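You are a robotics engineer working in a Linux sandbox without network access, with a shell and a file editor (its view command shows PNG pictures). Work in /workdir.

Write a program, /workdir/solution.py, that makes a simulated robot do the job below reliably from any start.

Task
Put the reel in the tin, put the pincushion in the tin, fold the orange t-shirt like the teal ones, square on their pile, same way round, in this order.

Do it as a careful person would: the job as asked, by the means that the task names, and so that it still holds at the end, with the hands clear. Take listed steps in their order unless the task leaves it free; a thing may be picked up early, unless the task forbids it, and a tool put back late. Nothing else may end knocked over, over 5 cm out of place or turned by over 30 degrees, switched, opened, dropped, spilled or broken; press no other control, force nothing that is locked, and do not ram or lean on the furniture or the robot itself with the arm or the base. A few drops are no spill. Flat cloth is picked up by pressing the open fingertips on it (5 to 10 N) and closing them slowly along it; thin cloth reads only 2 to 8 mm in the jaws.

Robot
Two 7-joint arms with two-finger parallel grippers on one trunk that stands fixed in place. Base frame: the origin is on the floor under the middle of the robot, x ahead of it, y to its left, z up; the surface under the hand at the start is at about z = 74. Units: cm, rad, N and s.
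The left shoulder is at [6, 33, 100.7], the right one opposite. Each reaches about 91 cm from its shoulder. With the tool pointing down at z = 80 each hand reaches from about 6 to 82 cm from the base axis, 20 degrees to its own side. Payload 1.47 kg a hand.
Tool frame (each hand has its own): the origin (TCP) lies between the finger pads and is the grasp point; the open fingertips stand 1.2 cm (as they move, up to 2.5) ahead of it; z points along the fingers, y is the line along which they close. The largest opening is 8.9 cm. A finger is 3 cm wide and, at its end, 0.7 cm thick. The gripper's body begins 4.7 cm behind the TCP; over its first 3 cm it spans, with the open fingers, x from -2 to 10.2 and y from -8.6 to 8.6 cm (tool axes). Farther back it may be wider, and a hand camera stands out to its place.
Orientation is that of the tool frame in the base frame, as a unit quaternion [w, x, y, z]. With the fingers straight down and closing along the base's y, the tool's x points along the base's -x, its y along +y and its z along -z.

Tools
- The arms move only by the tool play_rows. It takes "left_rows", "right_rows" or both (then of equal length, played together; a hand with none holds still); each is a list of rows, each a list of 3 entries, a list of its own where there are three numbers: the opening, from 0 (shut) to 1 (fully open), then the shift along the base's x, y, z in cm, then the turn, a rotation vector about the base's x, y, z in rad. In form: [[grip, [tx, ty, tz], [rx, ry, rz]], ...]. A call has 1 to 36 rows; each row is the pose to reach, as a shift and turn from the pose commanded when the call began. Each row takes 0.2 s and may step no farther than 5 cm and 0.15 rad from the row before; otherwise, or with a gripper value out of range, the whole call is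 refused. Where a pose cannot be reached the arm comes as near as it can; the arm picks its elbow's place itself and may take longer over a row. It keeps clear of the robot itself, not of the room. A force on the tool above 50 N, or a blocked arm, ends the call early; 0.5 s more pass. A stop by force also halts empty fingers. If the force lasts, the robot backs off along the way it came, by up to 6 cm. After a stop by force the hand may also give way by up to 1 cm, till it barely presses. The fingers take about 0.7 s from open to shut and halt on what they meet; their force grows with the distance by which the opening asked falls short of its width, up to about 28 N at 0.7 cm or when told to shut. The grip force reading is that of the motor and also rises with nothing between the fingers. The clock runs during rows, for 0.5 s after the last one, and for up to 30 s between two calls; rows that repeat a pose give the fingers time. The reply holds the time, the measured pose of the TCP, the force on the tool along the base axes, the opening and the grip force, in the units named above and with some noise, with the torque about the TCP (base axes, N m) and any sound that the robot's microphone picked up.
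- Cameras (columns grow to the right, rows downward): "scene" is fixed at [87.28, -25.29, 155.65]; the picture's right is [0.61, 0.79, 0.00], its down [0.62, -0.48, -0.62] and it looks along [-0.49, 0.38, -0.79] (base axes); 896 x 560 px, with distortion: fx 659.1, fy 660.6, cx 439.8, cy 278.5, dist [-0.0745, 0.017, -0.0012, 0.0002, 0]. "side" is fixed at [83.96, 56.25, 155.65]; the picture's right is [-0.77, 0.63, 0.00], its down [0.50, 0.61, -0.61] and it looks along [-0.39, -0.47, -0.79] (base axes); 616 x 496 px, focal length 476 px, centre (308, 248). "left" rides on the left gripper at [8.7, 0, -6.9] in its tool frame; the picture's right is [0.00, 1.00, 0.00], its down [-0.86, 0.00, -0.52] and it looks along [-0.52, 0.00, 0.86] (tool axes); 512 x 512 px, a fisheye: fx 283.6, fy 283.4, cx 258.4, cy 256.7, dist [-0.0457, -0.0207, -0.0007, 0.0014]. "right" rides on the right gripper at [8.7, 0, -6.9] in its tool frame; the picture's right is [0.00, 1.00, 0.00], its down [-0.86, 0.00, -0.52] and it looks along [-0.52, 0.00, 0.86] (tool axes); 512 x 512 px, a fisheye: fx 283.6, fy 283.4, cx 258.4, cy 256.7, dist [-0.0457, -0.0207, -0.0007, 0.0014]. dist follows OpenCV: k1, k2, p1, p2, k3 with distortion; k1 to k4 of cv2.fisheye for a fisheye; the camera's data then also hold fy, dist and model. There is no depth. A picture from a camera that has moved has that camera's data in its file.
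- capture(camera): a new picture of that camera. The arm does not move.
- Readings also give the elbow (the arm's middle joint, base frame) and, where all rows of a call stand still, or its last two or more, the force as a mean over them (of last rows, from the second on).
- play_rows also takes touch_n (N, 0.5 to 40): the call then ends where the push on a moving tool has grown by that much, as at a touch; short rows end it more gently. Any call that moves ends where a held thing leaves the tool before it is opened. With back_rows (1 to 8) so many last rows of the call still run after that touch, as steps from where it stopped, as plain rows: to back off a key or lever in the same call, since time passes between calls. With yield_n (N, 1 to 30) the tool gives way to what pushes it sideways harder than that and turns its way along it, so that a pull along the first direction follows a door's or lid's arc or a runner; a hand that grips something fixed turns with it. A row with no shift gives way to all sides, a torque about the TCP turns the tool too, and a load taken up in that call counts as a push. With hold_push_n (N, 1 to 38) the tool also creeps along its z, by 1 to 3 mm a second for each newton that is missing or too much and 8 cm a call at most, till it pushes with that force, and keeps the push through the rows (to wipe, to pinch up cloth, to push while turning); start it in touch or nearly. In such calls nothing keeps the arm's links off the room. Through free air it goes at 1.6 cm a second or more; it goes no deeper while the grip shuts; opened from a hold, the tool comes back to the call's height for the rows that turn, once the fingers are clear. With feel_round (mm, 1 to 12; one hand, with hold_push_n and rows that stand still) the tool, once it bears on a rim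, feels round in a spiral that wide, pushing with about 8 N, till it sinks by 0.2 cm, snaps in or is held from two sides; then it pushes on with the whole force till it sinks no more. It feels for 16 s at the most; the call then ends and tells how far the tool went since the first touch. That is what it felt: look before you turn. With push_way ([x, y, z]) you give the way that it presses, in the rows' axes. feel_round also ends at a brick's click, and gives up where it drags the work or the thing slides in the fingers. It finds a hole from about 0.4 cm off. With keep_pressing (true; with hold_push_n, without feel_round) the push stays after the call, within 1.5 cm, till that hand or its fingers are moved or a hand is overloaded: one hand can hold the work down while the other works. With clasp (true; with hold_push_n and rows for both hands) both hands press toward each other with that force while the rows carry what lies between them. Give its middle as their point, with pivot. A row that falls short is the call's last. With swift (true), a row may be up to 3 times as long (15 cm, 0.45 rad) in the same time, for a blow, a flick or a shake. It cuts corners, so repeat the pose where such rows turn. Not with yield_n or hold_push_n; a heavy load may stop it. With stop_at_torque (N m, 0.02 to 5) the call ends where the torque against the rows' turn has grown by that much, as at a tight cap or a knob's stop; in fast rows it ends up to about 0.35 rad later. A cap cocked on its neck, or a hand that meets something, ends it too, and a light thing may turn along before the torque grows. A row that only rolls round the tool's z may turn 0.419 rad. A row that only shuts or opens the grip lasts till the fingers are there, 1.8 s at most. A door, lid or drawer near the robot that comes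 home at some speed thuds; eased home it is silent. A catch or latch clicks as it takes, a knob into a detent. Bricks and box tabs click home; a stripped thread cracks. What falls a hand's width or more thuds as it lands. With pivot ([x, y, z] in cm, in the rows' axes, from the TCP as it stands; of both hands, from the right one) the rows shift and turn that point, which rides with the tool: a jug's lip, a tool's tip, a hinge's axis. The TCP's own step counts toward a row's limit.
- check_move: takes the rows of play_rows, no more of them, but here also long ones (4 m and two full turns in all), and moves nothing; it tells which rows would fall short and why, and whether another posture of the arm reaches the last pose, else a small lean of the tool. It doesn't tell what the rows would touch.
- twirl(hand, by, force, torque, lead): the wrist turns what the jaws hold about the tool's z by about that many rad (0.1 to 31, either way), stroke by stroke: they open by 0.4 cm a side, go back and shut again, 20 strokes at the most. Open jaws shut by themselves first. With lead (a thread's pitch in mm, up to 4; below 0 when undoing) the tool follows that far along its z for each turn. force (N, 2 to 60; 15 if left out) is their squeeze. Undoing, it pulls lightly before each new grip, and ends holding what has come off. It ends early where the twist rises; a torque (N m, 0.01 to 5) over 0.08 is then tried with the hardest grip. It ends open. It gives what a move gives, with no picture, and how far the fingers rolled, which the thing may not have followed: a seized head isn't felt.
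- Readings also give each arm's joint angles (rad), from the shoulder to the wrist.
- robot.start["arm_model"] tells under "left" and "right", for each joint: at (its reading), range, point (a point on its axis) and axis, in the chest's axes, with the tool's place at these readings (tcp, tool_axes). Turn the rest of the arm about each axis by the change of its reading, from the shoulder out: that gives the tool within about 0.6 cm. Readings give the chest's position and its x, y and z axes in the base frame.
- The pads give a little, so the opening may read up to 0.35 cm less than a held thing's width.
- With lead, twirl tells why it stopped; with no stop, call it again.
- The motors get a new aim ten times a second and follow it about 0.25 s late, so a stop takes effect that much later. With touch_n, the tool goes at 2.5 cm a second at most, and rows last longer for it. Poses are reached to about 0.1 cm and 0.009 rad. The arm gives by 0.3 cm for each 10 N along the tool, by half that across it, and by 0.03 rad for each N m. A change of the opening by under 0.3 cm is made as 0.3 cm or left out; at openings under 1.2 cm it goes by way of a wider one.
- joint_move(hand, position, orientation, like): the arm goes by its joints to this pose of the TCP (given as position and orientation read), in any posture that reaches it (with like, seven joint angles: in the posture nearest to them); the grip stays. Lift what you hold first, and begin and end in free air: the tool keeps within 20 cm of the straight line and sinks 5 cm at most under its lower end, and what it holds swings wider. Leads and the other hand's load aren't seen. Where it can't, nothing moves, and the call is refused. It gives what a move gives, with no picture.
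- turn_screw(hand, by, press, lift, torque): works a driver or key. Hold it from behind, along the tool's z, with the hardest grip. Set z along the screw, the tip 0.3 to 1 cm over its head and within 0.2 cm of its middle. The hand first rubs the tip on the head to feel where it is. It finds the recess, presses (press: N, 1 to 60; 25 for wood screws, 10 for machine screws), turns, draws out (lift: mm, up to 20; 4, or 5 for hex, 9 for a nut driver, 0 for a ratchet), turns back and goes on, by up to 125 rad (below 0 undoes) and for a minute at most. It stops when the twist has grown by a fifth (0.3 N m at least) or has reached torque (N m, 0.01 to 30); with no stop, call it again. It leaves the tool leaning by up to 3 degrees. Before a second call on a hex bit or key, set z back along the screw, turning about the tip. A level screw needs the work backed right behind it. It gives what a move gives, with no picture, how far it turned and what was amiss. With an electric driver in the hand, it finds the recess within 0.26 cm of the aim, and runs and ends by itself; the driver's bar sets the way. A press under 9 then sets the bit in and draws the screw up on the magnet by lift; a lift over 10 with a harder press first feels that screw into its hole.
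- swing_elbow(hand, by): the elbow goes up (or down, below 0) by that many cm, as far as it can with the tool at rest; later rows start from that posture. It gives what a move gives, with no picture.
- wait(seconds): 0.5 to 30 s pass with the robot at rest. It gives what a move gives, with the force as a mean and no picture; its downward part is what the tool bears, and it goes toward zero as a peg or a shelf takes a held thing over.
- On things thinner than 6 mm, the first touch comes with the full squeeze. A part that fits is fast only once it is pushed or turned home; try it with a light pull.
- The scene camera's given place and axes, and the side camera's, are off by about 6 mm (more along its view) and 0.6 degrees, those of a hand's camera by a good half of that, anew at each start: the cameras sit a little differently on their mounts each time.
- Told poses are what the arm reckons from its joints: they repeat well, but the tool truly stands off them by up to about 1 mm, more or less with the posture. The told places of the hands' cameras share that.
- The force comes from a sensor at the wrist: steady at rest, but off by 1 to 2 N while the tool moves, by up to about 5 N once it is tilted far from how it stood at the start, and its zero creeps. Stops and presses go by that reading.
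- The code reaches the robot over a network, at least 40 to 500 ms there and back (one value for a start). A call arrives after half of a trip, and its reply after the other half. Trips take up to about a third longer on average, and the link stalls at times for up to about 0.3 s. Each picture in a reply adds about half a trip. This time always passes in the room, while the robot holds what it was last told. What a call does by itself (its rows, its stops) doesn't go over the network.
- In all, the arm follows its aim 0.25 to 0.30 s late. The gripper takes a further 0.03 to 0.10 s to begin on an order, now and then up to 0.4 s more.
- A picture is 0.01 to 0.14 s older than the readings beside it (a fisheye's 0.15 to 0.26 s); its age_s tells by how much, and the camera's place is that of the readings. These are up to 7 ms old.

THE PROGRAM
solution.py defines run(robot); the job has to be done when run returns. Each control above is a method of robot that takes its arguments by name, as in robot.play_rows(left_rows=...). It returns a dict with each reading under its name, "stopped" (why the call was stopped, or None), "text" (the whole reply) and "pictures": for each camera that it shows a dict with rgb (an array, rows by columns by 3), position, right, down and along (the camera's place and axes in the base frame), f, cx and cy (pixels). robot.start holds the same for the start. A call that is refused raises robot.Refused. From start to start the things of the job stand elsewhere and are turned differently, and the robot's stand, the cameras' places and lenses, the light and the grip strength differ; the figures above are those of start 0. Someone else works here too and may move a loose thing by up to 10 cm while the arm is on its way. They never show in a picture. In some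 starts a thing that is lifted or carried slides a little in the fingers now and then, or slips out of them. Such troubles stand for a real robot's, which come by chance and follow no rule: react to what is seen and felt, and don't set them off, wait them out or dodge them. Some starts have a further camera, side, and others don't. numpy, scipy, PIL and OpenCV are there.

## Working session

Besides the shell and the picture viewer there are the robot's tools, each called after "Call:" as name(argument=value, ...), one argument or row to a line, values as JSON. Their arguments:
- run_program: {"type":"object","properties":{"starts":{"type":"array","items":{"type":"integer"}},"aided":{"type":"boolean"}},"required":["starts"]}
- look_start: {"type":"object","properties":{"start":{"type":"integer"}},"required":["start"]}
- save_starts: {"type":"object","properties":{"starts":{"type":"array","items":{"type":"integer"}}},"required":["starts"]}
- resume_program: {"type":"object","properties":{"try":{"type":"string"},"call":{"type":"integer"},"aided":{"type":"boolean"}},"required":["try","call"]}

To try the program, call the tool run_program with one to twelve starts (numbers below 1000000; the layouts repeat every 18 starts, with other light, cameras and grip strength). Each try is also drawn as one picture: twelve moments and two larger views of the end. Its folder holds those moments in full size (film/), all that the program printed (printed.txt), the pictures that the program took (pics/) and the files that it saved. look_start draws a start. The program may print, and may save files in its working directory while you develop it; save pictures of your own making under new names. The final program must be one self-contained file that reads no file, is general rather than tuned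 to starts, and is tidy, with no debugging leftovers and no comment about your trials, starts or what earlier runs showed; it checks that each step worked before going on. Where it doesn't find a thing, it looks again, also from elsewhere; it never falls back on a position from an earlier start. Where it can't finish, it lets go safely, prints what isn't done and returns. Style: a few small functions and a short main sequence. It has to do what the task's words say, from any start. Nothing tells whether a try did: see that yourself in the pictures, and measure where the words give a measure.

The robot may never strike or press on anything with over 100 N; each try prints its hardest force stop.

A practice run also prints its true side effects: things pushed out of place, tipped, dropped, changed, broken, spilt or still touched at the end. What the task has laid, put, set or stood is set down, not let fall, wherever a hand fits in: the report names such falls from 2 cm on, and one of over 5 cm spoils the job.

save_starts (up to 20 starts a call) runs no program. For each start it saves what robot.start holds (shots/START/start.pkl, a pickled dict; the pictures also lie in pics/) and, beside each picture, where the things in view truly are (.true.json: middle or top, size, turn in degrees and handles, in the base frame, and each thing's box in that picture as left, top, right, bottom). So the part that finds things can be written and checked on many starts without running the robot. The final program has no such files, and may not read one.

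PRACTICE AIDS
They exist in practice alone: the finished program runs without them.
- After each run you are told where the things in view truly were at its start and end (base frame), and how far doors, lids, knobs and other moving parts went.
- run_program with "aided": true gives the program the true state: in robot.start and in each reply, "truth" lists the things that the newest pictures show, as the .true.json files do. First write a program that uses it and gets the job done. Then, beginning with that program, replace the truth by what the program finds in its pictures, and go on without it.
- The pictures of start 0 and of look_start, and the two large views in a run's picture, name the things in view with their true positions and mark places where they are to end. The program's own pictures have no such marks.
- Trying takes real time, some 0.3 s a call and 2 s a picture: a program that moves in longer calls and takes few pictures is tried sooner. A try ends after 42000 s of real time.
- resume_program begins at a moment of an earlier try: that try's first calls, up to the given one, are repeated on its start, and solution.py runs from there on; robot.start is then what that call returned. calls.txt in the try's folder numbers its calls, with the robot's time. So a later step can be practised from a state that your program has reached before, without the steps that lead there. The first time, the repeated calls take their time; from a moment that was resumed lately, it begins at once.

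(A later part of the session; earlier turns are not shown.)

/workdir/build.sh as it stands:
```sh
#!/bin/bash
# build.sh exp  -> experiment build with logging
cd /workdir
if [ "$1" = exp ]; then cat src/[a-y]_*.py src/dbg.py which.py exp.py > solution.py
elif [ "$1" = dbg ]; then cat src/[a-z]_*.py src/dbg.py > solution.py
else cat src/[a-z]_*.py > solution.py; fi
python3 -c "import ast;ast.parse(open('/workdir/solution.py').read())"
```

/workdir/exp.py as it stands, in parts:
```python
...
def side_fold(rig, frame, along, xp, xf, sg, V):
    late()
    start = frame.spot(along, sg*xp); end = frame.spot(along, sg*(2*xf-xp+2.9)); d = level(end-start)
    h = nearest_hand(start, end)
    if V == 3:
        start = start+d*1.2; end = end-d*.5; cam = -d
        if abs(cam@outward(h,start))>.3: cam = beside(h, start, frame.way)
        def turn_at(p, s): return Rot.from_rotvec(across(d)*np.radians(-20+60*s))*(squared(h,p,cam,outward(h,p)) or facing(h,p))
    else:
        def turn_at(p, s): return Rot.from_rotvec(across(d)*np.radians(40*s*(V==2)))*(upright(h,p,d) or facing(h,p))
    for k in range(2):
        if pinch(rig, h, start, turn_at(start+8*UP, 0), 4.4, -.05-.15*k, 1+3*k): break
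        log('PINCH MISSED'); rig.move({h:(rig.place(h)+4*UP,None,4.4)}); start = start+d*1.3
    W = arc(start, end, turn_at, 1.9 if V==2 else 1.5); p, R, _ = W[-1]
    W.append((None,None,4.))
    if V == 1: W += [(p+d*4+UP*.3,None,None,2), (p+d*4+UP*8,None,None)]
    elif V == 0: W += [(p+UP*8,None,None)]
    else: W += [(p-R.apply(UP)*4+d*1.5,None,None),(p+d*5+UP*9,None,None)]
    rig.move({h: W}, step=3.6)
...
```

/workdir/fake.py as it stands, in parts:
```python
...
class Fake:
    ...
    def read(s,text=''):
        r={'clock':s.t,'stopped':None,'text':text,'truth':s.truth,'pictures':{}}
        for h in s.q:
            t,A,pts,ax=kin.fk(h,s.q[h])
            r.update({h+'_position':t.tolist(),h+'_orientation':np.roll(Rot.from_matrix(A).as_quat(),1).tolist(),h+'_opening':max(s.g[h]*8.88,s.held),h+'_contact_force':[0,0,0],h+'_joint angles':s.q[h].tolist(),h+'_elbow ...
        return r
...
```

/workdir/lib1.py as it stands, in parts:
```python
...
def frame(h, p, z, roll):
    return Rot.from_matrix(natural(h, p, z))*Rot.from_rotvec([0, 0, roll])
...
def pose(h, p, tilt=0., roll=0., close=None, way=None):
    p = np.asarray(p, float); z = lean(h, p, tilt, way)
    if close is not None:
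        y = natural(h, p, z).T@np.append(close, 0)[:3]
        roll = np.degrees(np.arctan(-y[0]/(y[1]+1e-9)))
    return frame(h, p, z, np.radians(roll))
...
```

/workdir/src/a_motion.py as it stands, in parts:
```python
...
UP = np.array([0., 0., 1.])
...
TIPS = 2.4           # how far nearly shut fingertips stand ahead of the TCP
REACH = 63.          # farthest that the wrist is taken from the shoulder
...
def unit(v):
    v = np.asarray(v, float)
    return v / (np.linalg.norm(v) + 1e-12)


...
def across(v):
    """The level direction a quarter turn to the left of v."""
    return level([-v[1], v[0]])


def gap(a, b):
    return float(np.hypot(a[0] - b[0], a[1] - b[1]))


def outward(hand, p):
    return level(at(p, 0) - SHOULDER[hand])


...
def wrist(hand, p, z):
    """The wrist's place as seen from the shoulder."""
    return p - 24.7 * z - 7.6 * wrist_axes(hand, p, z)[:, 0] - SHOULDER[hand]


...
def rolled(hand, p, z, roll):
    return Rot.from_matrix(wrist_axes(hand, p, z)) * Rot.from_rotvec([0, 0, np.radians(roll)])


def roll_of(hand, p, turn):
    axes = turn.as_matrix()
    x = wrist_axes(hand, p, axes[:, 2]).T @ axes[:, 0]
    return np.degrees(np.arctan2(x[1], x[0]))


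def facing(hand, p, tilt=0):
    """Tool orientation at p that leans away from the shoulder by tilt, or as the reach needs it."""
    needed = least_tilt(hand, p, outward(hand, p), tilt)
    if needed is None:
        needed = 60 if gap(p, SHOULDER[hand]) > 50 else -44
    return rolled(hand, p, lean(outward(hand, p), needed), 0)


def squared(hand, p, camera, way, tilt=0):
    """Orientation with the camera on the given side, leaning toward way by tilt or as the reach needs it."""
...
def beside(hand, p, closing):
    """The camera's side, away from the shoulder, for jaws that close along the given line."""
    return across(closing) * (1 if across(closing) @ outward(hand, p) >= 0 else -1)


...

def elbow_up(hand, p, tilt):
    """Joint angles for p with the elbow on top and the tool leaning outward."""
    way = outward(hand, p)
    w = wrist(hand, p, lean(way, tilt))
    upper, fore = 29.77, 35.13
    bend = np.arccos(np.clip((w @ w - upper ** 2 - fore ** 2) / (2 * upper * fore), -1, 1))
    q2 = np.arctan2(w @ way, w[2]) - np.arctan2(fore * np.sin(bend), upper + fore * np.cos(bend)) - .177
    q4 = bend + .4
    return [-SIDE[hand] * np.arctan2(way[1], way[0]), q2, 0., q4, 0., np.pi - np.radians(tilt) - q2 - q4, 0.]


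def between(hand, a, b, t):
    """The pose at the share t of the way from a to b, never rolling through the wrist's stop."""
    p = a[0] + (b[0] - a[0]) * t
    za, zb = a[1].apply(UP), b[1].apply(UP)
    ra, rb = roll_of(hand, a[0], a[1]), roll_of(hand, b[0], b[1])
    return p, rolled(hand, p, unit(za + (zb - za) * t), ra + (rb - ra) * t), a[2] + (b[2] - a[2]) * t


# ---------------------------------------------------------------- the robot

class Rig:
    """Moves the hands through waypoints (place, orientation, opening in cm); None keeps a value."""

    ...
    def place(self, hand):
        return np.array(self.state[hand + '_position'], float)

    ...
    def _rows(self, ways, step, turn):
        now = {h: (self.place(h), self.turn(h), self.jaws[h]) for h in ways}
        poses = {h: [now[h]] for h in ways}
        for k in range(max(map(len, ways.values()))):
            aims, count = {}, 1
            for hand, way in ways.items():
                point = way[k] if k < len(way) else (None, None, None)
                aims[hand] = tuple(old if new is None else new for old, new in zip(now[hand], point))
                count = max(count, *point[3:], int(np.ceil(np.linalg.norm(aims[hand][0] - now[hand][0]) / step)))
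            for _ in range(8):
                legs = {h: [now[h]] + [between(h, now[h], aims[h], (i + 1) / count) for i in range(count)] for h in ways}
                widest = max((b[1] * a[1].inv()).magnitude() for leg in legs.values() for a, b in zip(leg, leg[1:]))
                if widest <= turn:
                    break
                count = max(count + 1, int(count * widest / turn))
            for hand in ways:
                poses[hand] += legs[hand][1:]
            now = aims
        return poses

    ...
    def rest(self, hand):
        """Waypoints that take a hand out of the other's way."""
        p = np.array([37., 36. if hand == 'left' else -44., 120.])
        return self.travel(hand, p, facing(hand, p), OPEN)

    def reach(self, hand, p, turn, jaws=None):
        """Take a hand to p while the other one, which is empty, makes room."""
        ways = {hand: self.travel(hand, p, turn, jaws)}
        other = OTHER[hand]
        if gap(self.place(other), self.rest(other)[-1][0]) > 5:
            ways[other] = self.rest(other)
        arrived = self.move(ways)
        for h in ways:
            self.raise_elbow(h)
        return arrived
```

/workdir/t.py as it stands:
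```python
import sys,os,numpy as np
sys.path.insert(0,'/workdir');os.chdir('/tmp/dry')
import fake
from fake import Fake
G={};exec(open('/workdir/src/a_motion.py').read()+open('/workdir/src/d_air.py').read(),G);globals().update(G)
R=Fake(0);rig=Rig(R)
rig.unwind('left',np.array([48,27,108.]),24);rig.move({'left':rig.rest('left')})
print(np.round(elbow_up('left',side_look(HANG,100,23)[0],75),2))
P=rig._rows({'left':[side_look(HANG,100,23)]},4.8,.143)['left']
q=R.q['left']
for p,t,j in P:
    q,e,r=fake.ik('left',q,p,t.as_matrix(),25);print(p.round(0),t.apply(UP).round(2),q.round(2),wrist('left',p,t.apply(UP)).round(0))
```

```bash
cd /workdir; ls runs | head -40 | tr '\n' ' '; echo; for s in 0 1 16; do grep -v TEXT runs/006_start$s/log.txt | grep -v " pic " | tail -22 | head -12 | sed -E 's/F\[[^]]*\] //g' | cut -c1-260; echo; done
```

```text
002_start7 003_start7 004_start12 004_start17 004_start7 005_start0 005_start1 005_start10 005_start12 005_start14 005_start15 005_start16 005_start17 005_start5 005_start6 005_start7 005_start9 006_start0 006_start1 006_start12 006_start14 006_start16 006_start17 006_start2 006_start4 006_start5 006_start6 006_start7 006_start9 
#43 play_ 2 ['set_down:549', 'put_in_tin:594'] t=76.2 r=301 L[60.3,37.1,80.8] o=4.12 e=34 q=[-0.0,0.5,-0.1,1.9,0.0,0.8,0.5]
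#44 play_ 4 ['set_down:550', 'put_in_tin:594'] t=79.0 r=312 L[60.4,37.1,77.2] o=4.12 e=34 q=[-0.0,0.5,-0.1,1.9,0.0,0.7,0.5]
#45 play_ 8 ['set_down:551', 'put_in_tin:594'] t=81.7 r=325 L[60.3,37.1,87.2] o=5.64 e=34 q=[-0.0,0.3,-0.1,1.9,0.0,0.9,0.5]
#46 play_ 1 ['set_down:552', 'put_in_tin:594'] t=83.3 r=329 L[60.3,37.1,87.2] o=8.88 e=34 q=[-0.0,0.3,-0.1,1.9,0.0,0.9,0.5]
#47 play_ 4 ['find:478', 'put_in_tin:573'] t=85.8 r=338 L[50.4,35.2,96.0] o=8.88 e=33 q=[-0.0,-0.2,-0.0,2.3,-0.0,0.9,0.0]
#49 play_ 1 ['find:478', 'put_in_tin:574'] t=88.4 r=349 L[52.7,36.5,95.9] o=8.88 e=33 q=[-0.0,-0.1,-0.1,2.2,0.0,0.9,-0.0]
#51 play_ 7 ['find:478', 'run:735'] t=92.1 r=361 L[42.0,31.0,106.0] o=8.88 e=33 q=[0.0,-0.4,0.0,2.2,0.0,1.4,-0.0] R[70.1,-36.5,106.1] o=8.88 e=-33 q=[0.0,0.5,-0.1,1.1,0.0,1.4,-0.0]
plan 8.170359110555811 [49.  0.  0.] [1. 0. 0.]
#53 play_ 7 ['find:478', 'take_heap:607'] t=96.0 r=373 R[57.4,-8.4,105.7] o=8.88 e=-29 q=[0.3,0.2,0.1,1.6,-0.0,1.2,0.0]
#55 play_ 1 ['take_heap:608', 'run:737'] t=98.7 r=382 R[56.6,-8.5,106.0] o=8.88 e=-29 q=[0.3,0.2,0.1,1.6,-0.0,1.2,0.0]
#57 play_ 13 ['take_heap:616', 'run:737'] t=102.9 r=397 R[70.2,-15.7,83.0] o=5.76 e=-25 q=[0.3,0.8,-0.1,1.2,0.1,1.1,1.3]
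#58 play_ 4 ['take_heap:617', 'run:737'] t=109.8 r=838 R[70.2,-15.7,76.8] o=0.64 e=-25 q=[0.3,0.9,-0.1,1.3,0.1,1.0,1.3]

#44 play_ 4 ['set_down:550', 'put_in_tin:594'] t=60.2 r=243 L[61.9,46.0,77.0] o=4.2 e=36 q=[-0.1,0.6,-0.1,1.8,0.1,0.7,0.4]
#45 play_ 8 ['set_down:551', 'put_in_tin:594'] t=62.5 r=251 L[61.8,46.0,87.2] o=5.57 e=35 q=[-0.1,0.4,-0.2,1.7,0.1,1.0,0.4]
#46 play_ 1 ['set_down:552', 'put_in_tin:594'] t=63.5 r=254 L[61.8,46.0,87.0] o=8.88 e=35 q=[-0.1,0.4,-0.2,1.7,0.1,1.0,0.4]
#47 play_ 4 ['find:478', 'put_in_tin:573'] t=65.0 r=259 L[52.1,42.6,96.1] o=8.88 e=34 q=[-0.1,-0.1,-0.1,2.2,-0.0,0.9,0.0]
#49 play_ 1 ['find:478', 'put_in_tin:574'] t=65.9 r=264 L[54.5,44.4,95.9] o=8.88 e=34 q=[-0.1,0.0,-0.1,2.1,0.0,0.9,-0.0]
#51 play_ 7 ['find:478', 'run:735'] t=68.9 r=274 L[42.0,31.0,105.9] o=8.88 e=33 q=[0.0,-0.4,0.0,2.2,0.0,1.4,0.0] R[69.0,-34.1,106.0] o=8.88 e=-33 q=[0.0,0.4,-0.1,1.2,0.0,1.3,-0.0]
plan 8.170359110555811 [49.  0.  0.] [1. 0. 0.]
#53 play_ 7 ['find:478', 'take_heap:607'] t=71.1 r=281 L[51.6,10.8,106.1] o=8.88 e=31 q=[0.2,-0.0,0.2,1.8,0.0,1.2,-0.0] R[41.9,-48.0,106.0] o=8.88 e=-33 q=[-0.2,-0.3,-0.2,2.1,-0.1,1.4,0.1]
#55 play_ 1 ['take_heap:608', 'run:737'] t=72.0 r=287 L[51.6,10.4,105.9] o=8.88 e=31 q=[0.2,-0.0,0.2,1.8,0.0,1.2,0.0]
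#57 play_ 14 ['take_heap:616', 'run:737'] t=76.3 r=302 L[42.0,31.0,106.0] o=8.88 e=33 q=[0.0,-0.4,0.0,2.2,0.0,1.4,-0.0] R[65.4,-2.9,82.8] o=5.77 e=-23 q=[0.4,0.8,0.1,1.2,-0.1,1.1,1.6]
#58 play_ 4 ['take_heap:617', 'run:737'] t=80.4 r=649 R[65.3,-3.0,76.8] o=0.48 e=-22 q=[0.4,0.9,0.1,1.3,-0.1,1.0,1.6]
#59 play_ 21 ['run:738'] t=85.2 r=871 L[45.3,-0.6,97.0] o=8.88 e=35 q=[2.9,-0.9,-2.1,2.6,-0.1,-1.5,-0.7] R[62.0,-15.0,145.9] o=0.48 e=-31 q=[0.2,0.0,0.1,1.1,-0.0,1.0,0.0]

#73 play_ 9 ['run:767'] t=110.6 r=2060 L[70.0,22.7,89.0] o=3.04 e=30 q=[3.1,-1.4,-1.6,0.6,1.5,-1.4,-2.8] R[68.9,-26.6,89.4] o=3.67 e=-31 q=[0.1,0.4,-0.0,1.8,0.0,0.6,-0.1]
#76 play_ 10 ['pinch_to:718', 'run:777'] t=112.2 r=2068 L[69.9,22.6,89.0] o=3.04 e=31 q=[3.0,-1.3,-1.6,0.6,1.5,-1.4,-2.8] R[65.5,-29.3,91.4] o=8.84 e=-32 q=[0.1,0.3,-0.0,1.9,0.0,0.6,-0.1]
#77 play_ 3 ['pinch_to:719', 'run:777'] t=113.3 r=2071 L[70.6,21.4,84.7] o=4.43 e=30 q=[3.1,-1.4,-1.6,0.6,1.5,-1.4,-2.8]
#78 play_ 1 ['pinch_to:720', 'run:777'] t=114.5 r=2075 L[70.6,21.4,84.7] o=0.0 e=30 q=[3.1,-1.4,-1.6,0.6,1.5,-1.4,-2.8]
#79 play_ 15 ['pinch_to:726', 'run:777'] t=115.3 r=2078 L[70.5,21.4,84.8] o=0.0 e=30 q=[3.1,-1.4,-1.6,0.7,1.5,-1.4,-2.8]
#81 play_ 15 ['pinch_to:718', 'run:777'] t=117.8 r=2087 L[70.4,21.5,86.5] o=3.0 e=30 q=[3.1,-1.4,-1.6,0.6,1.5,-1.4,-2.8] R[52.1,-40.0,99.8] o=8.84 e=-34 q=[-0.0,-0.1,-0.1,2.1,0.0,1.0,-0.0]
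#82 play_ 7 ['pinch_to:719', 'run:777'] t=120.0 r=2107 L[44.8,9.8,76.7] o=4.51 e=37 q=[2.8,-1.3,-1.7,2.2,1.3,-1.3,-1.4]
#83 play_ 1 ['pinch_to:720', 'run:777'] t=121.4 r=2152 L[44.8,9.8,77.0] o=0.27 e=37 q=[2.8,-1.3,-1.7,2.2,1.4,-1.3,-1.4]
#84 play_ 12 ['pinch_to:726', 'run:777'] t=123.4 r=2208 L[45.8,4.4,80.3] o=0.27 e=30 q=[3.1,-1.5,-1.5,1.5,1.6,-1.6,-1.5]
#86 play_ 14 ['pinch_to:718', 'run:777'] t=125.9 r=2257 L[45.7,4.6,85.3] o=2.96 e=30 q=[3.1,-1.4,-1.5,1.5,1.7,-1.7,-1.5] R[65.2,-24.6,92.2] o=5.71 e=-31 q=[0.1,0.4,-0.0,1.6,-0.0,1.1,0.0]
#87 swing 0 ['raise_elbow:170', 'pinch_to:718'] t=126.9 r=2259 L[45.7,4.6,85.3] o=2.96 e=30 q=[3.1,-1.3,-1.6,1.5,1.9,-1.5,-1.6]
#88 play_ 4 ['pinch_to:719', 'run:777'] t=128.8 r=2305 R[70.7,-18.2,76.8] o=4.16 e=-27 q=[0.2,0.9,-0.0,1.4,0.0,0.9,0.1]
```

```bash
cd /workdir; python3 - <<'E'
s=open('src/a_motion.py').read()
old=s[s.index('def between(hand'):s.index('# ---------------------------------------------------------------- the robot')]
new='''def between(hand, a, b, t):
    """The pose at the share t of the way from a to b, with lean and roll blended as the arm sees them."""
    def plane(p):
        return np.stack([outward(hand, p), across(outward(hand, p)), UP], 1)

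    p = a[0] + (b[0] - a[0]) * t
    za, zb = (plane(pose[0]).T @ pose[1].apply(UP) for pose in (a, b))
    ra, rb = roll_of(hand, a[0], a[1]), roll_of(hand, b[0], b[1])
    return p, rolled(hand, p, plane(p) @ unit(za + (zb - za) * t), ra + (rb - ra) * t), a[2] + (b[2] - a[2]) * t


'''
open('src/a_motion.py','w').write(s.replace(old,new))
E
python3 t.py | cut -c1-120; ./build.sh exp; timeout 300 python3 dry.py 0 2>&1 | head -12 | cut -c1-220
```

```text
[ 0.65  0.23  0.    2.53  0.   -0.93  0.  ]
[ 37.  36. 120.] [ 0.  0. -1.] [ 0.02 -0.45 -0.08  1.79 -0.04  1.8   0.04] [23.  2. 44.]
[ 38.  33. 118.] [ 0.08 -0.   -1.  ] [ 0.06 -0.52 -0.04  1.91 -0.02  1.66  0.02] [23. -0. 42.]
[ 39.  30. 117.] [ 0.18 -0.02 -0.98] [ 0.1  -0.57  0.    2.04  0.    1.5  -0.  ] [22. -2. 39.]
[ 41.  26. 115.] [ 0.28 -0.05 -0.96] [ 0.14 -0.63  0.03  2.16  0.02  1.32 -0.02] [21. -4. 36.]
[ 42.  23. 113.] [ 0.38 -0.1  -0.92] [ 0.18 -0.67  0.06  2.28  0.05  1.13 -0.04] [20. -5. 32.]
[ 43.  20. 112.] [ 0.47 -0.16 -0.87] [ 0.23 -0.69  0.08  2.41  0.08  0.91 -0.07] [19. -7. 29.]
[ 44.  17. 110.] [ 0.56 -0.23 -0.8 ] [ 0.28 -0.69  0.1   2.52  0.12  0.66 -0.09] [19. -8. 24.]
[ 46.  14. 108.] [ 0.63 -0.3  -0.72] [ 0.34 -0.64  0.11  2.62  0.16  0.39 -0.12] [19. -9. 20.]
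[ 47.  11. 107.] [ 0.68 -0.37 -0.63] [ 0.43 -0.53  0.1   2.68  0.2   0.1  -0.15] [ 20. -11.  16.]
[ 48.   7. 105.] [ 0.72 -0.44 -0.54] [ 0.59 -0.37  0.01  2.7   0.23 -0.2  -0.19] [ 21. -13.  11.]
[ 49.   4. 103.] [ 0.75 -0.5  -0.44] [ 0.81 -0.18 -0.18  2.69  0.11 -0.48 -0.11] [ 22. -15.   7.]
[ 51.   1. 102.] [ 0.76 -0.54 -0.36] [ 0.88  0.02 -0.26  2.63 -0.01 -0.71  0.01] [ 24. -17.   3.]
[ 52.  -2. 100.] [ 0.76 -0.58 -0.28] [ 0.87  0.22 -0.24  2.53 -0.04 -0.9   0.07] [ 25. -19.  -1.]
tip err [-0.2  0.3  0.4]
== 0 t 121
#31 play_ 21 ['look_at_shirt:767', 'look:26'] t=57.5 r=0 L[37. ['!! arms -6']
#44 play_ 20 ['look_at_shirt:767', 'look:26'] t=89.4 r=1 L[37. ['!! arms 3']
#49 play_ 12 ['job:927', 'run:858'] t=100.4 r=1 R[73.9,-0.9,88 ['!! right short row 9 0.5 0.01', '!! right short row 10 0.9 0.01', '!! right short row 11 1.2 0.01']
#50 play_ 15 ['look_at_shirt:767', 'look:26'] t=103.9 r=1 R[61 ['!! right short row 0 0.6 0.01']
```

```bash
cd /workdir; python3 - <<'E'
s=open('src/a_motion.py').read()
s=s.replace("""            ways[other] = self.rest(other)
""","""            ways[other] = self.rest(other)
            if gap(self.place(other), p) < 35:
                ways[hand] = [(None, None, None)] * len(ways[other]) + ways[hand]
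""")
s=s.replace("count = max(count + 1, int(count * widest / turn))","count = min(max(count + 1, int(count * widest / turn)), 72)")
open('src/a_motion.py','w').write(s)
E
./build.sh exp; for i in 0 1 12 16 6 7; do timeout 300 python3 dry.py $i 2>&1 | grep -v "tip err" | head -7 | cut -c1-200; done
```

```text
== 0 t 126
#49 play_ 12 ['job:929', 'run:860'] t=105.4 r=1 R[73.9,-0.9,88 ['!! right short row 9 0.5 0.01', '!! right short row 10 0.9 0.01', '!! right short row 11 1.2 0.01']
#50 play_ 15 ['look_at_shirt:769', 'look:26'] t=108.9 r=1 R[61 ['!! right short row 0 0.6 0.01']
== 1 t 119
#50 play_ 12 ['job:929', 'run:860'] t=96.9 r=1 L[74.0,3.3,88.2 ['!! left short row 11 1.0 0.01']
== 12 t 131
#27 play_ 18 ['side_fold:856', 'job:892'] t=42.9 r=0 R[52.1,7. ['!! right short row 12 1.4 0.02', '!! right short row 13 1.5 0.02', '!! right short row 16 4.2 0.06', '!! right short row 17 4.9 0.07']
#28 play_ 24 ['pinch:780', 'side_fold:849'] t=48.2 r=0 L[54.7, ['!! right short row 0 5.1 0.07', '!! right short row 1 2.5 0.03']
#30 play_ 18 ['side_fold:856', 'job:892'] t=53.6 r=0 L[53.3,-5 ['!! left short row 14 1.6 0.03', '!! left short row 15 2.7 0.04', '!! left short row 16 3.2 0.05', '!! left short row 17 3.6 0.05']
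#31 play_ 8 ['look_at_shirt:769', 'look:26'] t=55.7 r=0 L[49.0 ['!! left short row 0 4.0 0.06', '!! left short row 1 1.8 0.02']
#50 play_ 12 ['job:929', 'run:860'] t=94.7 r=1 L[74.0,2.9,88.1 ['!! left short row 8 0.8 0.01', '!! left short row 9 0.9 0.01', '!! left short row 10 1.2 0.01', '!! left short row 11 1.5 0.02']
#51 play_ 24 ['look_at_shirt:769', 'look:26'] t=100.0 r=1 L[40 ['!! left short row 1 15.8 0.44', '!! left short row 2 23.9 0.85', '!! left short row 23 23.3 1.29', '!! left q3 0.7 q4 0.05 q5 1.3 q6 1.
Traceback (most recent call last):
  File "/workdir/dry.py", line 33, in <module>
    G['run'](R);G['LOG'].flush();print('==',i,'t',round(R.t))
    ~~~~~~~~^^^
  File "solution.py", line 860, in run
    try: job(rig, scene, V)
         ~~~^^^^^^^^^^^^^^^
== 6 t 115
== 7 t 115
```

```bash
cd /workdir; for i in 9 17 14 15 2 11; do timeout 300 python3 dry.py $i 2>&1 | grep -v "tip err" | head -7 | cut -c1-200; done
```

```text
== 9 t 123
#27 play_ 18 ['side_fold:856', 'job:892'] t=42.5 r=0 R[54.4,5. ['!! right short row 11 0.9 0.01', '!! right short row 12 2.3 0.03', '!! right short row 16 5.1 0.06', '!! right short row 17 5.6 0.07']
#28 play_ 25 ['pinch:780', 'side_fold:849'] t=48.0 r=0 L[57.7, ['!! right short row 0 6.0 0.07', '!! right short row 1 3.2 0.04']
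#30 play_ 18 ['side_fold:856', 'job:892'] t=53.4 r=0 L[54.4,-4 ['!! left short row 11 1.2 0.02', '!! left short row 12 2.6 0.03', '!! left short row 16 5.5 0.07', '!! left short row 17 6.1 0.07']
#31 play_ 9 ['look_at_shirt:769', 'look:26'] t=55.7 r=1 L[53.7 ['!! left short row 0 6.2 0.08', '!! left short row 1 6.4 0.08', '!! left short row 3 2.6 0.03', '!! left short row 4 0.7 0.01']
#50 play_ 12 ['job:929', 'run:860'] t=95.3 r=1 L[74.3,1.5,88.1 ['!! left short row 9 0.7 0.01', '!! left short row 10 1.0 0.01', '!! left short row 11 1.3 0.01']
#51 play_ 24 ['look_at_shirt:769', 'look:26'] t=100.6 r=1 L[33 ['!! left short row 1 19.8 0.58', '!! left short row 2 25.5 0.92', '!! left short row 22 35.3 1.66', '!! left short row 23 35.3 1.65']
== 17 t 117
#50 play_ 12 ['job:929', 'run:860'] t=92.7 r=1 L[74.5,12.0,88. ['!! left short row 10 0.7 0.01', '!! left short row 11 1.2 0.01']
== 14 t 114
== 15 t 134
#25 play_ 12 ['pinch:780', 'side_fold:849'] t=42.9 r=0 L[59.7, ['!! left short row 8 1.4 0.02', '!! left short row 9 3.5 0.05', '!! left short row 10 3.0 0.04', '!! left short row 11 2.8 0.04']
#26 play_ 4 ['pinch:781', 'side_fold:849'] t=44.2 r=0 L[60.4,- ['!! left short row 0 3.2 0.05', '!! left short row 1 3.9 0.06', '!! left short row 2 4.4 0.06', '!! left short row 3 4.5 0.07']
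#27 play_ 18 ['side_fold:856', 'job:892'] t=48.3 r=0 L[42.7,13 ['!! left short row 0 4.6 0.07', '!! left short row 1 4.9 0.08', '!! left short row 16 27.1 1.41', '!! left short row 17 28.1 1.45']
#28 play_ 29 ['pinch:780', 'side_fold:849'] t=54.6 r=1 L[52.4, ['!! left short row 0 27.8 1.41', '!! left short row 1 26.3 1.31', '!! left short row 28 29.8 0.30', '!! left q3 1.0 q4 0.52 q5 0.7 q6 1.
#29 play_ 6 ['pinch:781', 'side_fold:849'] t=56.3 r=1 L[54.7,3 ['!! left short row 0 31.0 0.29', '!! left short row 1 32.2 0.29', '!! left short row 5 35.0 0.33', '!! left q3 0.8 q4 0.52 q5 0.1 q6 2.3
#30 play_ 27 ['side_fold:856', 'job:892'] t=62.2 r=1 L[75.2,12 ['!! left short row 0 34.6 0.32', '!! left short row 1 33.8 0.30', '!! left short row 25 22.3 0.27', '!! left short row 26 22.6 0.27']
== 2 t 114
#44 play_ 13 ['side_fold:856', 'job:915'] t=77.0 r=1 R[43.2,-3 ['!! right q3 0.4 q4 2.77 q5 1.7 q6 0.3 q7 1.0']
== 11 t 108
```

```bash
cd /workdir; python3 - <<'E'
s=open('src/a_motion.py').read()
s=s.replace('''def elbow_up(hand''','''def in_reach(hand, p, turn):
    """The pose, leant outward about the fingertips if the arm would not reach it otherwise."""
    tips, nudge = p + TIPS * turn.apply(UP), Rot.from_rotvec(across(outward(hand, p)) * -.02)
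    for _ in range(50):
        stretch = [np.linalg.norm(wrist(hand, p, t.apply(UP))) for t in (turn, nudge * turn)]
        if stretch[0] < REACH + .5 or stretch[1] > stretch[0]:
            break
        turn = nudge * turn
        p = tips - TIPS * turn.apply(UP)
    return p, turn


def elbow_up(hand''')
s=s.replace('''                aims[hand] = tuple(old if new is None else new for old, new in zip(now[hand], point))
''','''                p, aim, jaws = (old if new is None else new for old, new in zip(now[hand], point))
                aims[hand] = (*in_reach(hand, p, aim), jaws)
''')
open('src/a_motion.py','w').write(s)
s=open('exp.py').read()
old=s[s.index("        start = start+d*1.2;"):s.index("    else:\n        def turn_at(p, s): return Rot.from_rotvec(across(d)*np.radians(40")]
s=s.replace(old,"""        start = start+d*.6; end = end-d*.5; cam = beside(h, start, frame.way)
        def turn_at(p, s): return squared(h,p,cam,outward(h,p)) or facing(h,p)
""")
open('exp.py','w').write(s)
E
./build.sh exp; for i in 0 1 12 16 9 17 15 2; do timeout 300 python3 dry.py $i 2>&1 | grep -v "tip err" | head -5 | cut -c1-200; done
```

```text
== 0 t 126
== 1 t 119
== 12 t 117
== 16 t 122
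== 9 t 118
== 17 t 117
== 15 t 119
== 2 t 114
#44 play_ 13 ['side_fold:868', 'job:927'] t=77.0 r=1 R[43.2,-3 ['!! right q3 0.4 q4 2.77 q5 1.7 q6 0.3 q7 1.0']
```

Call:
run_program(
  starts=[0,1,12,16,6,7,9,17,14,15,2,11],
  aided=true,
)

```text
start 0: the program ran to its end; ended at 141 s after 74 calls; force stops 0; side effects: none; picture: runs/007_start0/film.png
truly, at the start (base frame, cm): reel middle [50.7, 7.6, 75.5], turned -60.0 degrees; mending tin top [57.6, 35.3, 74.4], turned -57.0 degrees; pincushion middle [48.1, -13.1, 75.6], turned 76.0 degrees; orange t-shirt middle [64.8, -6.5, 76.6], its own corners (two of the hem, then the upper outer ends) [[66.3, -7.7, 74.1], [64.6, -1.2, 74.1], [63.5, 2.9, 74.5], [69.1, -15.4, 74.1]], the middle of its top edge [67.9, 4.5, 74.1], 24% lying open; tin middle [57.6, 35.3, 75.7], turned -57.0 degrees
truly, at the end (base frame, cm): reel middle [55.5, 33.7, 75.9], turned -57.0 degrees; mending tin top [57.6, 35.3, 74.4], turned -57.0 degrees; pincushion middle [60.2, 37.1, 76.0], turned 157.0 degrees; orange t-shirt middle [51.6, -3.0, 73.4], its own corners (two of the hem, then the upper outer ends) [[40.8, -16.8, 62.3], [40.1, 12.9, 64.5], [59.8, 20.4, 74.1], [57.4, -21.5, 74.5]], the middle of its top edge [52.7, -1.2, 74.2], 48% lying open
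flap not out

start 1: the program ran to its end; ended at 168 s after 99 calls; force stops 0; side effects: none; picture: runs/007_start1/film.png
truly, at the start (base frame, cm): reel middle [49.8, 26.4, 75.5], turned -36.0 degrees; mending tin top [59.5, 43.6, 74.4], turned -48.0 degrees; pincushion middle [53.9, -17.9, 75.6], turned 157.0 degrees; orange t-shirt middle [59.5, 6.0, 76.6], its own corners (two of the hem, then the upper outer ends) [[61.1, 4.9, 74.1], [59.1, 11.3, 74.1], [57.8, 15.3, 74.5], [64.3, -2.7, 74.1]], the middle of its top edge [62.2, 17.2, 74.1], 23% lying open; tin middle [59.5, 43.6, 75.7], turned -48.0 degrees
truly, at the end (base frame, cm): reel middle [57.7, 41.9, 75.9], turned -49.0 degrees; mending tin top [59.5, 43.6, 74.4], turned -48.0 degrees; pincushion middle [61.6, 45.7, 76.0], turned -113.0 degrees; orange t-shirt middle [49.5, -2.7, 72.3], its own corners (two of the hem, then the upper outer ends) [[41.6, -18.9, 62.7], [41.1, 9.0, 57.3], [56.2, 20.3, 75.3], [50.6, -12.6, 76.5]], the middle of its top edge [62.6, -1.8, 74.2], 48% lying open
hem not on the table

start 12: the program ran to its end; ended at 123 s after 74 calls; force stops 0; side effects: none; picture: runs/007_start12/film.png
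truly, at the start (base frame, cm): reel middle [52.4, 11.5, 75.5], turned -138.0 degrees; mending tin top [59.9, 36.0, 74.4], turned 161.0 degrees; pincushion middle [48.2, -12.5, 75.6], turned -113.0 degrees; orange t-shirt middle [69.4, -0.4, 76.6], its own corners (two of the hem, then the upper outer ends) [[71.2, -0.7, 74.1], [66.9, 4.4, 74.1], [64.2, 7.6, 74.5], [77.1, -6.6, 74.1]], the middle of its top edge [67.5, 11.0, 74.1], 24% lying open; tin middle [59.9, 36.0, 75.7], turned 161.0 degrees
truly, at the end (base frame, cm): reel middle [59.0, 33.4, 75.9], turned -18.0 degrees; mending tin top [60.0, 36.0, 74.4], turned 161.0 degrees; pincushion middle [60.8, 38.9, 76.0], turned 6.0 degrees; orange t-shirt middle [53.4, -4.6, 75.0], its own corners (two of the hem, then the upper outer ends) [[44.9, -24.4, 74.2], [40.1, 4.8, 67.8], [61.6, 20.3, 74.6], [56.4, -21.0, 74.1]], the middle of its top edge [56.6, 0.0, 75.6], 46% lying open
flap not out

start 16: the program ran to its end; ended at 123 s after 79 calls; force stops 0; side effects: order tee is still touched; picture: runs/007_start16/film.png
truly, at the start (base frame, cm): reel middle [55.1, 12.6, 75.5], turned -108.0 degrees; mending tin top [65.4, 29.3, 74.4], turned -125.0 degrees; pincushion middle [56.0, -23.0, 75.6], turned 177.0 degrees; orange t-shirt middle [70.6, -17.8, 76.6], its own corners (two of the hem, then the upper outer ends) [[72.5, -18.0, 74.1], [67.7, -13.3, 74.1], [64.7, -10.3, 74.5], [78.9, -23.2, 74.1]], the middle of its top edge [67.7, -6.6, 74.1], 24% lying open; tin middle [65.4, 29.3, 75.7], turned -125.0 degrees
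truly, at the end (base frame, cm): reel middle [63.0, 30.8, 75.9], turned -126.0 degrees; mending tin top [65.5, 29.2, 74.4], turned -125.0 degrees; pincushion middle [68.0, 27.3, 76.0], turned -176.0 degrees; orange t-shirt middle [73.7, -17.9, 132.2], its own corners (two of the hem, then the upper outer ends) [[79.2, -19.2, 108.8], [76.4, -18.6, 113.4], [73.1, -17.2, 145.4], [70.3, -13.2, 125.1]], the middle of its top edge [72.6, -16.2, 144.3], 10% lying open; folded teal t-shirt middle [78.0, -38.8, 77.1], turned -106.0 degrees; folded teal t-shirt middle [78.7, -39.9, 75.0], turned -109.0 degrees
no sleeve

start 6: the program ran to its end; ended at 144 s after 74 calls; force stops 0; side effects: none; picture: runs/007_start6/film.png
truly, at the start (base frame, cm): reel middle [56.4, 30.9, 75.5], turned 159.0 degrees; mending tin top [53.6, 16.2, 74.4], turned -92.0 degrees; pincushion middle [60.6, -36.5, 75.6], turned -68.0 degrees; orange t-shirt middle [68.4, -8.5, 76.6], its own corners (two of the hem, then the upper outer ends) [[70.0, -9.5, 74.1], [67.8, -3.2, 74.1], [66.5, 0.8, 74.5], [73.3, -17.1, 74.1]], the middle of its top edge [70.8, 2.7, 74.1], 24% lying open; tin middle [53.6, 16.2, 75.7], turned -92.0 degrees
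truly, at the end (base frame, cm): reel middle [64.4, 15.7, 75.9], turned -92.0 degrees; mending tin top [67.3, 15.9, 74.4], turned -92.0 degrees; pincushion middle [70.0, 16.1, 76.0], turned -66.0 degrees; orange t-shirt middle [51.4, 15.4, 73.4], its own corners (two of the hem, then the upper outer ends) [[41.4, 1.0, 62.2], [40.8, 30.4, 63.0], [62.2, 38.4, 74.9], [58.0, -1.9, 74.1]], the middle of its top edge [59.9, 17.8, 76.4], 50% lying open; tin middle [67.3, 15.9, 75.7], turned -92.0 degrees
flap not out

start 7: the program ran to its end; ended at 132 s after 77 calls; force stops 0; side effects: none; picture: runs/007_start7/film.png
truly, at the start (base frame, cm): reel middle [51.0, 28.7, 75.5], turned 43.0 degrees; mending tin top [54.7, 47.5, 74.4], turned -63.0 degrees; pincushion middle [48.4, -28.3, 75.6], turned -25.0 degrees; orange t-shirt middle [62.7, 9.2, 76.6], its own corners (two of the hem, then the upper outer ends) [[64.4, 8.4, 74.1], [61.3, 14.3, 74.1], [59.2, 18.0, 74.5], [68.9, 1.5, 74.1]], the middle of its top edge [63.2, 20.7, 74.1], 24% lying open; tin middle [54.7, 47.5, 75.7], turned -63.0 degrees; folded teal t-shirt middle [69.1, -16.2, 77.1], turned -110.0 degrees; folded teal t-shirt middle [69.6, -16.9, 75.0], turned -113.0 degrees
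truly, at the end (base frame, cm): reel middle [65.0, 43.1, 75.9], turned -73.0 degrees; mending tin top [66.5, 46.0, 74.4], turned -73.0 degrees; pincushion middle [69.3, 47.4, 76.0], turned 48.0 degrees; orange t-shirt middle [56.9, 42.3, 75.5], its own corners (two of the hem, then the upper outer ends) [[65.9, 46.8, 75.4], [62.6, 67.1, 75.2], [39.9, 50.7, 73.4], [58.1, 24.0, 75.2]], the middle of its top edge [55.4, 29.7, 74.2], 45% lying open; tin middle [66.5, 46.0, 75.7], turned -73.0 degrees
flap not out

start 9: the program ran to its end; ended at 166 s after 87 calls; force stops 0; side effects: order tee on the floor; picture: runs/007_start9/film.png
truly, at the start (base frame, cm): reel middle [56.4, 5.2, 75.5], turned -156.0 degrees; mending tin top [76.8, 24.8, 74.4], turned -76.0 degrees; pincushion middle [50.7, -24.4, 75.6], turned -67.0 degrees; orange t-shirt middle [69.3, -17.7, 76.6], its own corners (two of the hem, then the upper outer ends) [[71.1, -18.0, 74.1], [66.8, -12.9, 74.1], [64.0, -9.7, 74.5], [77.1, -23.8, 74.1]], the middle of its top edge [67.3, -6.3, 74.1], 24% lying open; folded teal t-shirt middle [64.1, -42.3, 77.1], turned -66.0 degrees; folded teal t-shirt middle [65.4, -42.7, 75.0], turned -68.0 degrees
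truly, at the end (base frame, cm): reel middle [74.0, 24.3, 75.9], turned 104.0 degrees; mending tin top [76.8, 24.8, 74.4], turned -76.0 degrees; pincushion middle [79.8, 25.5, 76.0], turned -1.0 degrees; orange t-shirt middle [41.5, -7.8, 1.7], its own corners (two of the hem, then the upper outer ends) [[43.7, -32.6, 0.3], [39.0, -10.8, 0.2], [34.1, -3.1, 0.4], [47.8, -12.3, 0.1]], the middle of its top edge [39.3, 6.9, 3.7], 29% lying open
the shirt is not where it was laid

start 17: the program ran to its end; ended at 124 s after 74 calls; force stops 0; side effects: none; picture: runs/007_start17/film.png
truly, at the start (base frame, cm): reel middle [55.5, 31.0, 75.5], turned 11.0 degrees; mending tin top [69.6, 31.7, 74.4], turned -152.0 degrees; pincushion middle [57.5, -3.4, 75.6], turned 98.0 degrees; orange t-shirt middle [68.3, 4.2, 76.6], its own corners (two of the hem, then the upper outer ends) [[70.1, 3.7, 74.1], [66.4, 9.2, 74.1], [64.0, 12.7, 74.5], [75.3, -2.8, 74.1]], the middle of its top edge [67.7, 15.7, 74.1], 24% lying open; tin middle [69.6, 31.7, 75.7], turned -152.0 degrees; folded teal t-shirt middle [65.1, -31.0, 77.1], turned -89.0 degrees; folded teal t-shirt middle [66.1, -31.8, 75.0], turned -92.0 degrees
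truly, at the end (base frame, cm): reel middle [68.6, 34.4, 75.9], turned 29.0 degrees; mending tin top [69.6, 31.7, 74.4], turned -152.0 degrees; pincushion middle [71.0, 29.3, 76.0], turned 7.0 degrees; orange t-shirt middle [53.5, 9.6, 74.9], its own corners (two of the hem, then the upper outer ends) [[54.2, 15.7, 74.6], [57.4, 33.0, 74.3], [40.2, 17.0, 68.2], [52.2, -9.6, 75.7]], the middle of its top edge [50.1, -4.8, 74.2], 46% lying open
flap not out

start 14: the program ran to its end; ended at 119 s after 79 calls; force stops 0; side effects: order tee is still touched; picture: runs/007_start14/film.png
truly, at the start (base frame, cm): reel middle [56.3, 28.4, 75.5], turned 145.0 degrees; mending tin top [60.6, 50.6, 74.4], turned 23.0 degrees; pincushion middle [47.6, 16.8, 75.6], turned 133.0 degrees; orange t-shirt middle [69.1, 22.1, 76.6], its own corners (two of the hem, then the upper outer ends) [[70.8, 21.2, 74.1], [68.2, 27.4, 74.1], [66.5, 31.2, 74.5], [74.7, 13.9, 74.1]], the middle of its top edge [70.6, 33.5, 74.1], 24% lying open; tin middle [60.6, 50.6, 75.7], turned 23.0 degrees; folded teal t-shirt middle [71.0, -4.2, 77.1], turned -86.0 degrees; folded teal t-shirt middle [72.4, -4.7, 75.0], turned -89.0 degrees
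truly, at the end (base frame, cm): reel middle [61.7, 47.5, 75.9], turned -67.0 degrees; mending tin top [60.6, 50.6, 74.4], turned 23.0 degrees; pincushion middle [59.3, 53.3, 76.0], turned 87.0 degrees; orange t-shirt middle [73.8, -16.7, 123.2], its own corners (two of the hem, then the upper outer ends) [[65.3, -11.0, 118.3], [73.8, -21.3, 100.3], [73.9, -19.4, 102.5], [72.8, -17.4, 143.9]], the middle of its top edge [77.5, -13.1, 124.6], 11% lying open; folded teal t-shirt middle [71.0, -4.2, 77.1], turned -86.0 degrees; folded teal t-shirt middle [72.4, -4.7, 75.0], turned -89.0 degrees
no sleeve

start 15: the program ran to its end; ended at 147 s after 74 calls; force stops 0; side effects: none; picture: runs/007_start15/film.png
truly, at the start (base frame, cm): reel middle [53.4, 16.7, 75.5], turned 144.0 degrees; mending tin top [75.9, 35.5, 74.4], turned -151.0 degrees; pincushion middle [66.6, -7.8, 75.6], turned 86.0 degrees; orange t-shirt middle [76.3, 7.3, 76.6], its own corners (two of the hem, then the upper outer ends) [[78.0, 6.4, 74.1], [75.4, 12.6, 74.1], [73.7, 16.5, 74.5], [81.8, -0.9, 74.1]], the middle of its top edge [77.9, 18.7, 74.1], 24% lying open; folded teal t-shirt middle [66.5, -26.9, 77.1], turned -56.0 degrees; folded teal t-shirt middle [67.6, -27.3, 75.0], turned -59.0 degrees
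truly, at the end (base frame, cm): reel middle [74.6, 38.2, 75.9], turned -151.0 degrees; mending tin top [75.9, 35.5, 74.4], turned -151.0 degrees; pincushion middle [77.4, 33.3, 76.0], turned 60.0 degrees; orange t-shirt middle [57.5, 12.5, 74.9], its own corners (two of the hem, then the upper outer ends) [[57.1, 19.3, 74.5], [63.2, 36.7, 74.8], [45.3, 17.4, 65.1], [60.1, -5.0, 75.9]], the middle of its top edge [55.2, -2.2, 74.2], 41% lying open
flap not out

start 2: the program ran to its end; ended at 152 s after 74 calls; force stops 0; side effects: none; picture: runs/007_start2/film.png
truly, at the start (base frame, cm): reel middle [61.7, -15.6, 75.5], turned -164.0 degrees; mending tin top [76.4, -19.0, 74.4], turned 63.0 degrees; pincushion middle [43.1, -32.6, 75.6], turned 130.0 degrees; orange t-shirt middle [60.2, -41.2, 76.6], its own corners (two of the hem, then the upper outer ends) [[60.9, -43.0, 74.1], [62.6, -36.5, 74.1], [63.6, -32.4, 74.5], [59.7, -51.1, 74.1]], the middle of its top edge [68.3, -33.1, 74.1], 24% lying open; folded teal t-shirt middle [43.4, -75.6, 77.1], turned -165.0 degrees; tin middle [76.4, -19.0, 75.7], turned 63.0 degrees; folded teal t-shirt middle [43.1, -76.4, 75.0], turned -168.0 degrees
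truly, at the end (base frame, cm): reel middle [73.1, -17.8, 75.9], turned 63.0 degrees; mending tin top [76.4, -19.0, 74.4], turned 63.0 degrees; pincushion middle [78.6, -20.3, 76.0], turned 102.0 degrees; orange t-shirt middle [44.5, -32.1, 74.8], its own corners (two of the hem, then the upper outer ends) [[25.5, -39.0, 71.8], [45.8, -18.0, 66.3], [64.5, -18.1, 74.2], [34.2, -46.2, 74.1]], the middle of its top edge [50.3, -32.5, 75.4], 37% lying open
flap not out

start 11: the program ran to its end; ended at 136 s after 77 calls; force stops 0; side effects: order tee on the floor; picture: runs/007_start11/film.png
truly, at the start (base frame, cm): reel middle [60.6, -30.7, 75.5], turned 53.0 degrees; mending tin top [71.3, -22.1, 74.4], turned 60.0 degrees; pincushion middle [30.5, -47.6, 75.6], turned -128.0 degrees; orange t-shirt middle [55.5, -46.8, 76.6], its own corners (two of the hem, then the upper outer ends) [[56.1, -48.5, 74.1], [58.3, -42.2, 74.1], [59.7, -38.2, 74.5], [54.1, -56.5, 74.1]], the middle of its top edge [64.3, -39.4, 74.1], 24% lying open; folded teal t-shirt middle [37.5, -73.2, 77.1], turned -143.0 degrees; tin middle [71.3, -22.1, 75.7], turned 60.0 degrees; folded teal t-shirt middle [37.1, -74.8, 75.0], turned -146.0 degrees
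truly, at the end (base frame, cm): reel middle [69.0, -20.6, 75.9], turned 60.0 degrees; mending tin top [71.4, -22.1, 74.4], turned 60.0 degrees; pincushion middle [74.7, -23.7, 76.0], turned -130.0 degrees; orange t-shirt middle [48.6, -14.3, 1.5], its own corners (two of the hem, then the upper outer ends) [[62.8, -7.1, 0.2], [66.0, -3.1, 1.4], [35.3, -16.1, 0.5], [39.9, -26.6, 0.1]], the middle of its top edge [36.8, -24.1, 2.6], 33% lying open; tin middle [71.4, -22.1, 75.7], turned 60.0 degrees
the shirt is not where it was laid
```

```bash
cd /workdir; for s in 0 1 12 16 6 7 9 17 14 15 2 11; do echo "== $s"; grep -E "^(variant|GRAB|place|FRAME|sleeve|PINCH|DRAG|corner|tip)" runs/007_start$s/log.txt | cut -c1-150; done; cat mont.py
```

```text
== 0
variant ('a', 0, 0, 0, 0)
tip [ 65.69929924 -12.20146909 100.85509206]
GRAB [42.8   1.21  0.36] [20.9 12.4  3.3 42.7]
place -1 17 41.795292965465244
FRAME [21.9 -2.8 74. ] [0.99 0.16 0.  ] neck [30.7 -3.2] res [2.1 3.8 5.9]
== 1
variant ('a', 1, 1, 1, 1)
tip [ 65.40817012 -14.25848416 100.69186274]
GRAB [43.04  0.77  0.28] [18.6 13.9  1.5 43.3]
place 1 17 42.03662393822266
FRAME [25.9  5.7 74. ] [ 0.96 -0.29  0.  ] neck [36.8  5.2] res [1.8 2.9 3.9]
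sleeve 31.66299901222504 18.54658250367452
PINCH MISSED
sleeve 28.920522087721697 27.722524692921265
PINCH MISSED
PINCH MISSED
DRAG 19.27886589380706 [0. 0. 0.]
== 12
variant ('a', 2, 2, 0, 0)
tip [ 64.91605085 -15.59381551 100.16800013]
GRAB [43.08  0.51  0.24] [22.8 10.5  1.1 43.5]
place 1 15 42.084104957629094
FRAME [19.1 -3.2 74. ] [1.   0.05 0.  ] neck [37.6  1.3] res [2.5 5.6 7.2]
== 16
variant ('a', 3, 1, 1, 0)
tip [ 78.2583789  -14.57955216 111.63712801]
GRAB [32.99  0.32  0.27] [ 2.6  2.  34.1 14.1]
tip [ 74.45138461  -8.09964587 110.65768196]
GRAB [34.05  0.12  0.23] [ 2.   4.2 35.6 16.9]
tip [ 77.0978587  -17.91012526 110.06030861]
GRAB [34.28  0.42  0.23] [ 2.4  3.5 35.5 17.2]
== 6
variant ('b', 2, 0, 1, 1)
tip [ 66.13571981 -12.51436928 100.76584822]
GRAB [43.    0.91  0.34] [22.8 11.2  1.8 43.2]
place 19 17 41.995735835080204
FRAME [22.9 17.1 74. ] [ 1.   -0.06  0.  ] neck [36.9  3. ] res [2.4 3.6 4.9]
== 7
variant ('b', 1, 2, 0, 1)
tip [ 70.6603542  -16.05762069 103.04436274]
GRAB [40.21  0.4   0.28] [15.5  5.   3.9 40. ]
place 45 17 39.211958420350534
FRAME [25.3 43.7 74. ] [ 0.98 -0.19  0.  ] neck [32.2 -8.2] res [ 2.1  6.8 13.4]
== 9
variant ('c', 2, 1, 0, 0)
tip [ 65.02125846 -16.75473815 101.18299569]
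GRAB [42.15  0.48  0.24] [19.8  8.8  2.1 42.2]
place 2 17 38.65199520781904
FRAME [23.6  7.2 74. ] [ 0.95 -0.33  0.  ] neck [39.6  6.8] res [1.1 2.6 4.4]
sleeve 29.674113221661027 15.715934568978257
sleeve 29.847194258488603 28.22295086660209
PINCH MISSED
== 17
variant ('c', 0, 1, 1, 0)
tip [ 69.43717721 -14.13271629 102.49615102]
GRAB [40.66 -0.1   0.15] [17.3  4.9  4.4 40.5]
place 13 14 37.156266429666154
FRAME [22.5 14.5 74. ] [ 0.97 -0.22  0.  ] neck [ 31.2 -12.7] res [1.9 4.1 5.7]
== 14
variant ('d', 1, 0, 0, 1)
tip [ 68.5534701  -16.28223929 102.36537371]
GRAB [40.51  0.3   0.  ] [16.   3.5  5.3 40.7]
tip [ 70.62000054 -14.30520716 101.71199404]
GRAB [41.84  0.8   0.31] [18.7  3.5  1.1 42.1]
tip [ 70.97038885 -19.40591516 101.22742146]
GRAB [42.58  0.4   0.27] [19.9  3.2  2.9 42.8]
== 15
variant ('b', 3, 2, 0, 0)
tip [ 69.13784076 -14.2392346  102.31624861]
GRAB [40.6   0.1   0.15] [17.   4.3  4.1 40.3]
place 16 15 39.60189281302042
FRAME [27.3 14.6 74. ] [ 0.98 -0.19  0.  ] neck [ 30.5 -11.1] res [2.5 5.3 6.8]
== 2
variant ('a', 2, 1, 0, 1)
tip [ 66.96251077 -20.02420388 102.40321494]
GRAB [41.36  0.5   0.19] [24.2 12.4  3.3 42.1]
place 12 11 40.35952973620467
FRAME [24.3 -4.5 74. ] [ 0.49 -0.87  0.  ] neck [37.2  9. ] res [1.2 3.  3.9]
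== 11
variant ('a', 1, 2, 1, 0)
tip [ 63.30222423 -15.56303804 102.12866096]
GRAB [41.78  0.49  0.28] [19.9 12.2  4.9 42.2]
place 13 10 40.779803733382955
import sys,cv2,numpy as np
def mont(ims,cols,w=None,labels=None):
    out=[]
    for i,im in enumerate(ims):
        if isinstance(im,str): im=cv2.imread(im)
        if w: im=cv2.resize(im,(w,int(im.shape[0]*w/im.shape[1])),interpolation=cv2.INTER_AREA)
        im=im.copy()
        if labels: cv2.putText(im,str(labels[i]),(5,18),0,0.6,(0,200,255),2)
        out.append(im)
    H=max(o.shape[0] for o in out);W=max(o.shape[1] for o in out)
    rows=(len(out)+cols-1)//cols
    M=np.zeros((rows*H,cols*W,3),np.uint8)
    for i,o in enumerate(out): M[i//cols*H:i//cols*H+o.shape[0],i%cols*W:i%cols*W+o.shape[1]]=o
    return M
if __name__=='__main__':
    fs=sys.argv[4:]
    cv2.imwrite(sys.argv[1],mont(fs,int(sys.argv[2]),int(sys.argv[3]),[f.split('/')[-1][:-4] for f in fs]))
```

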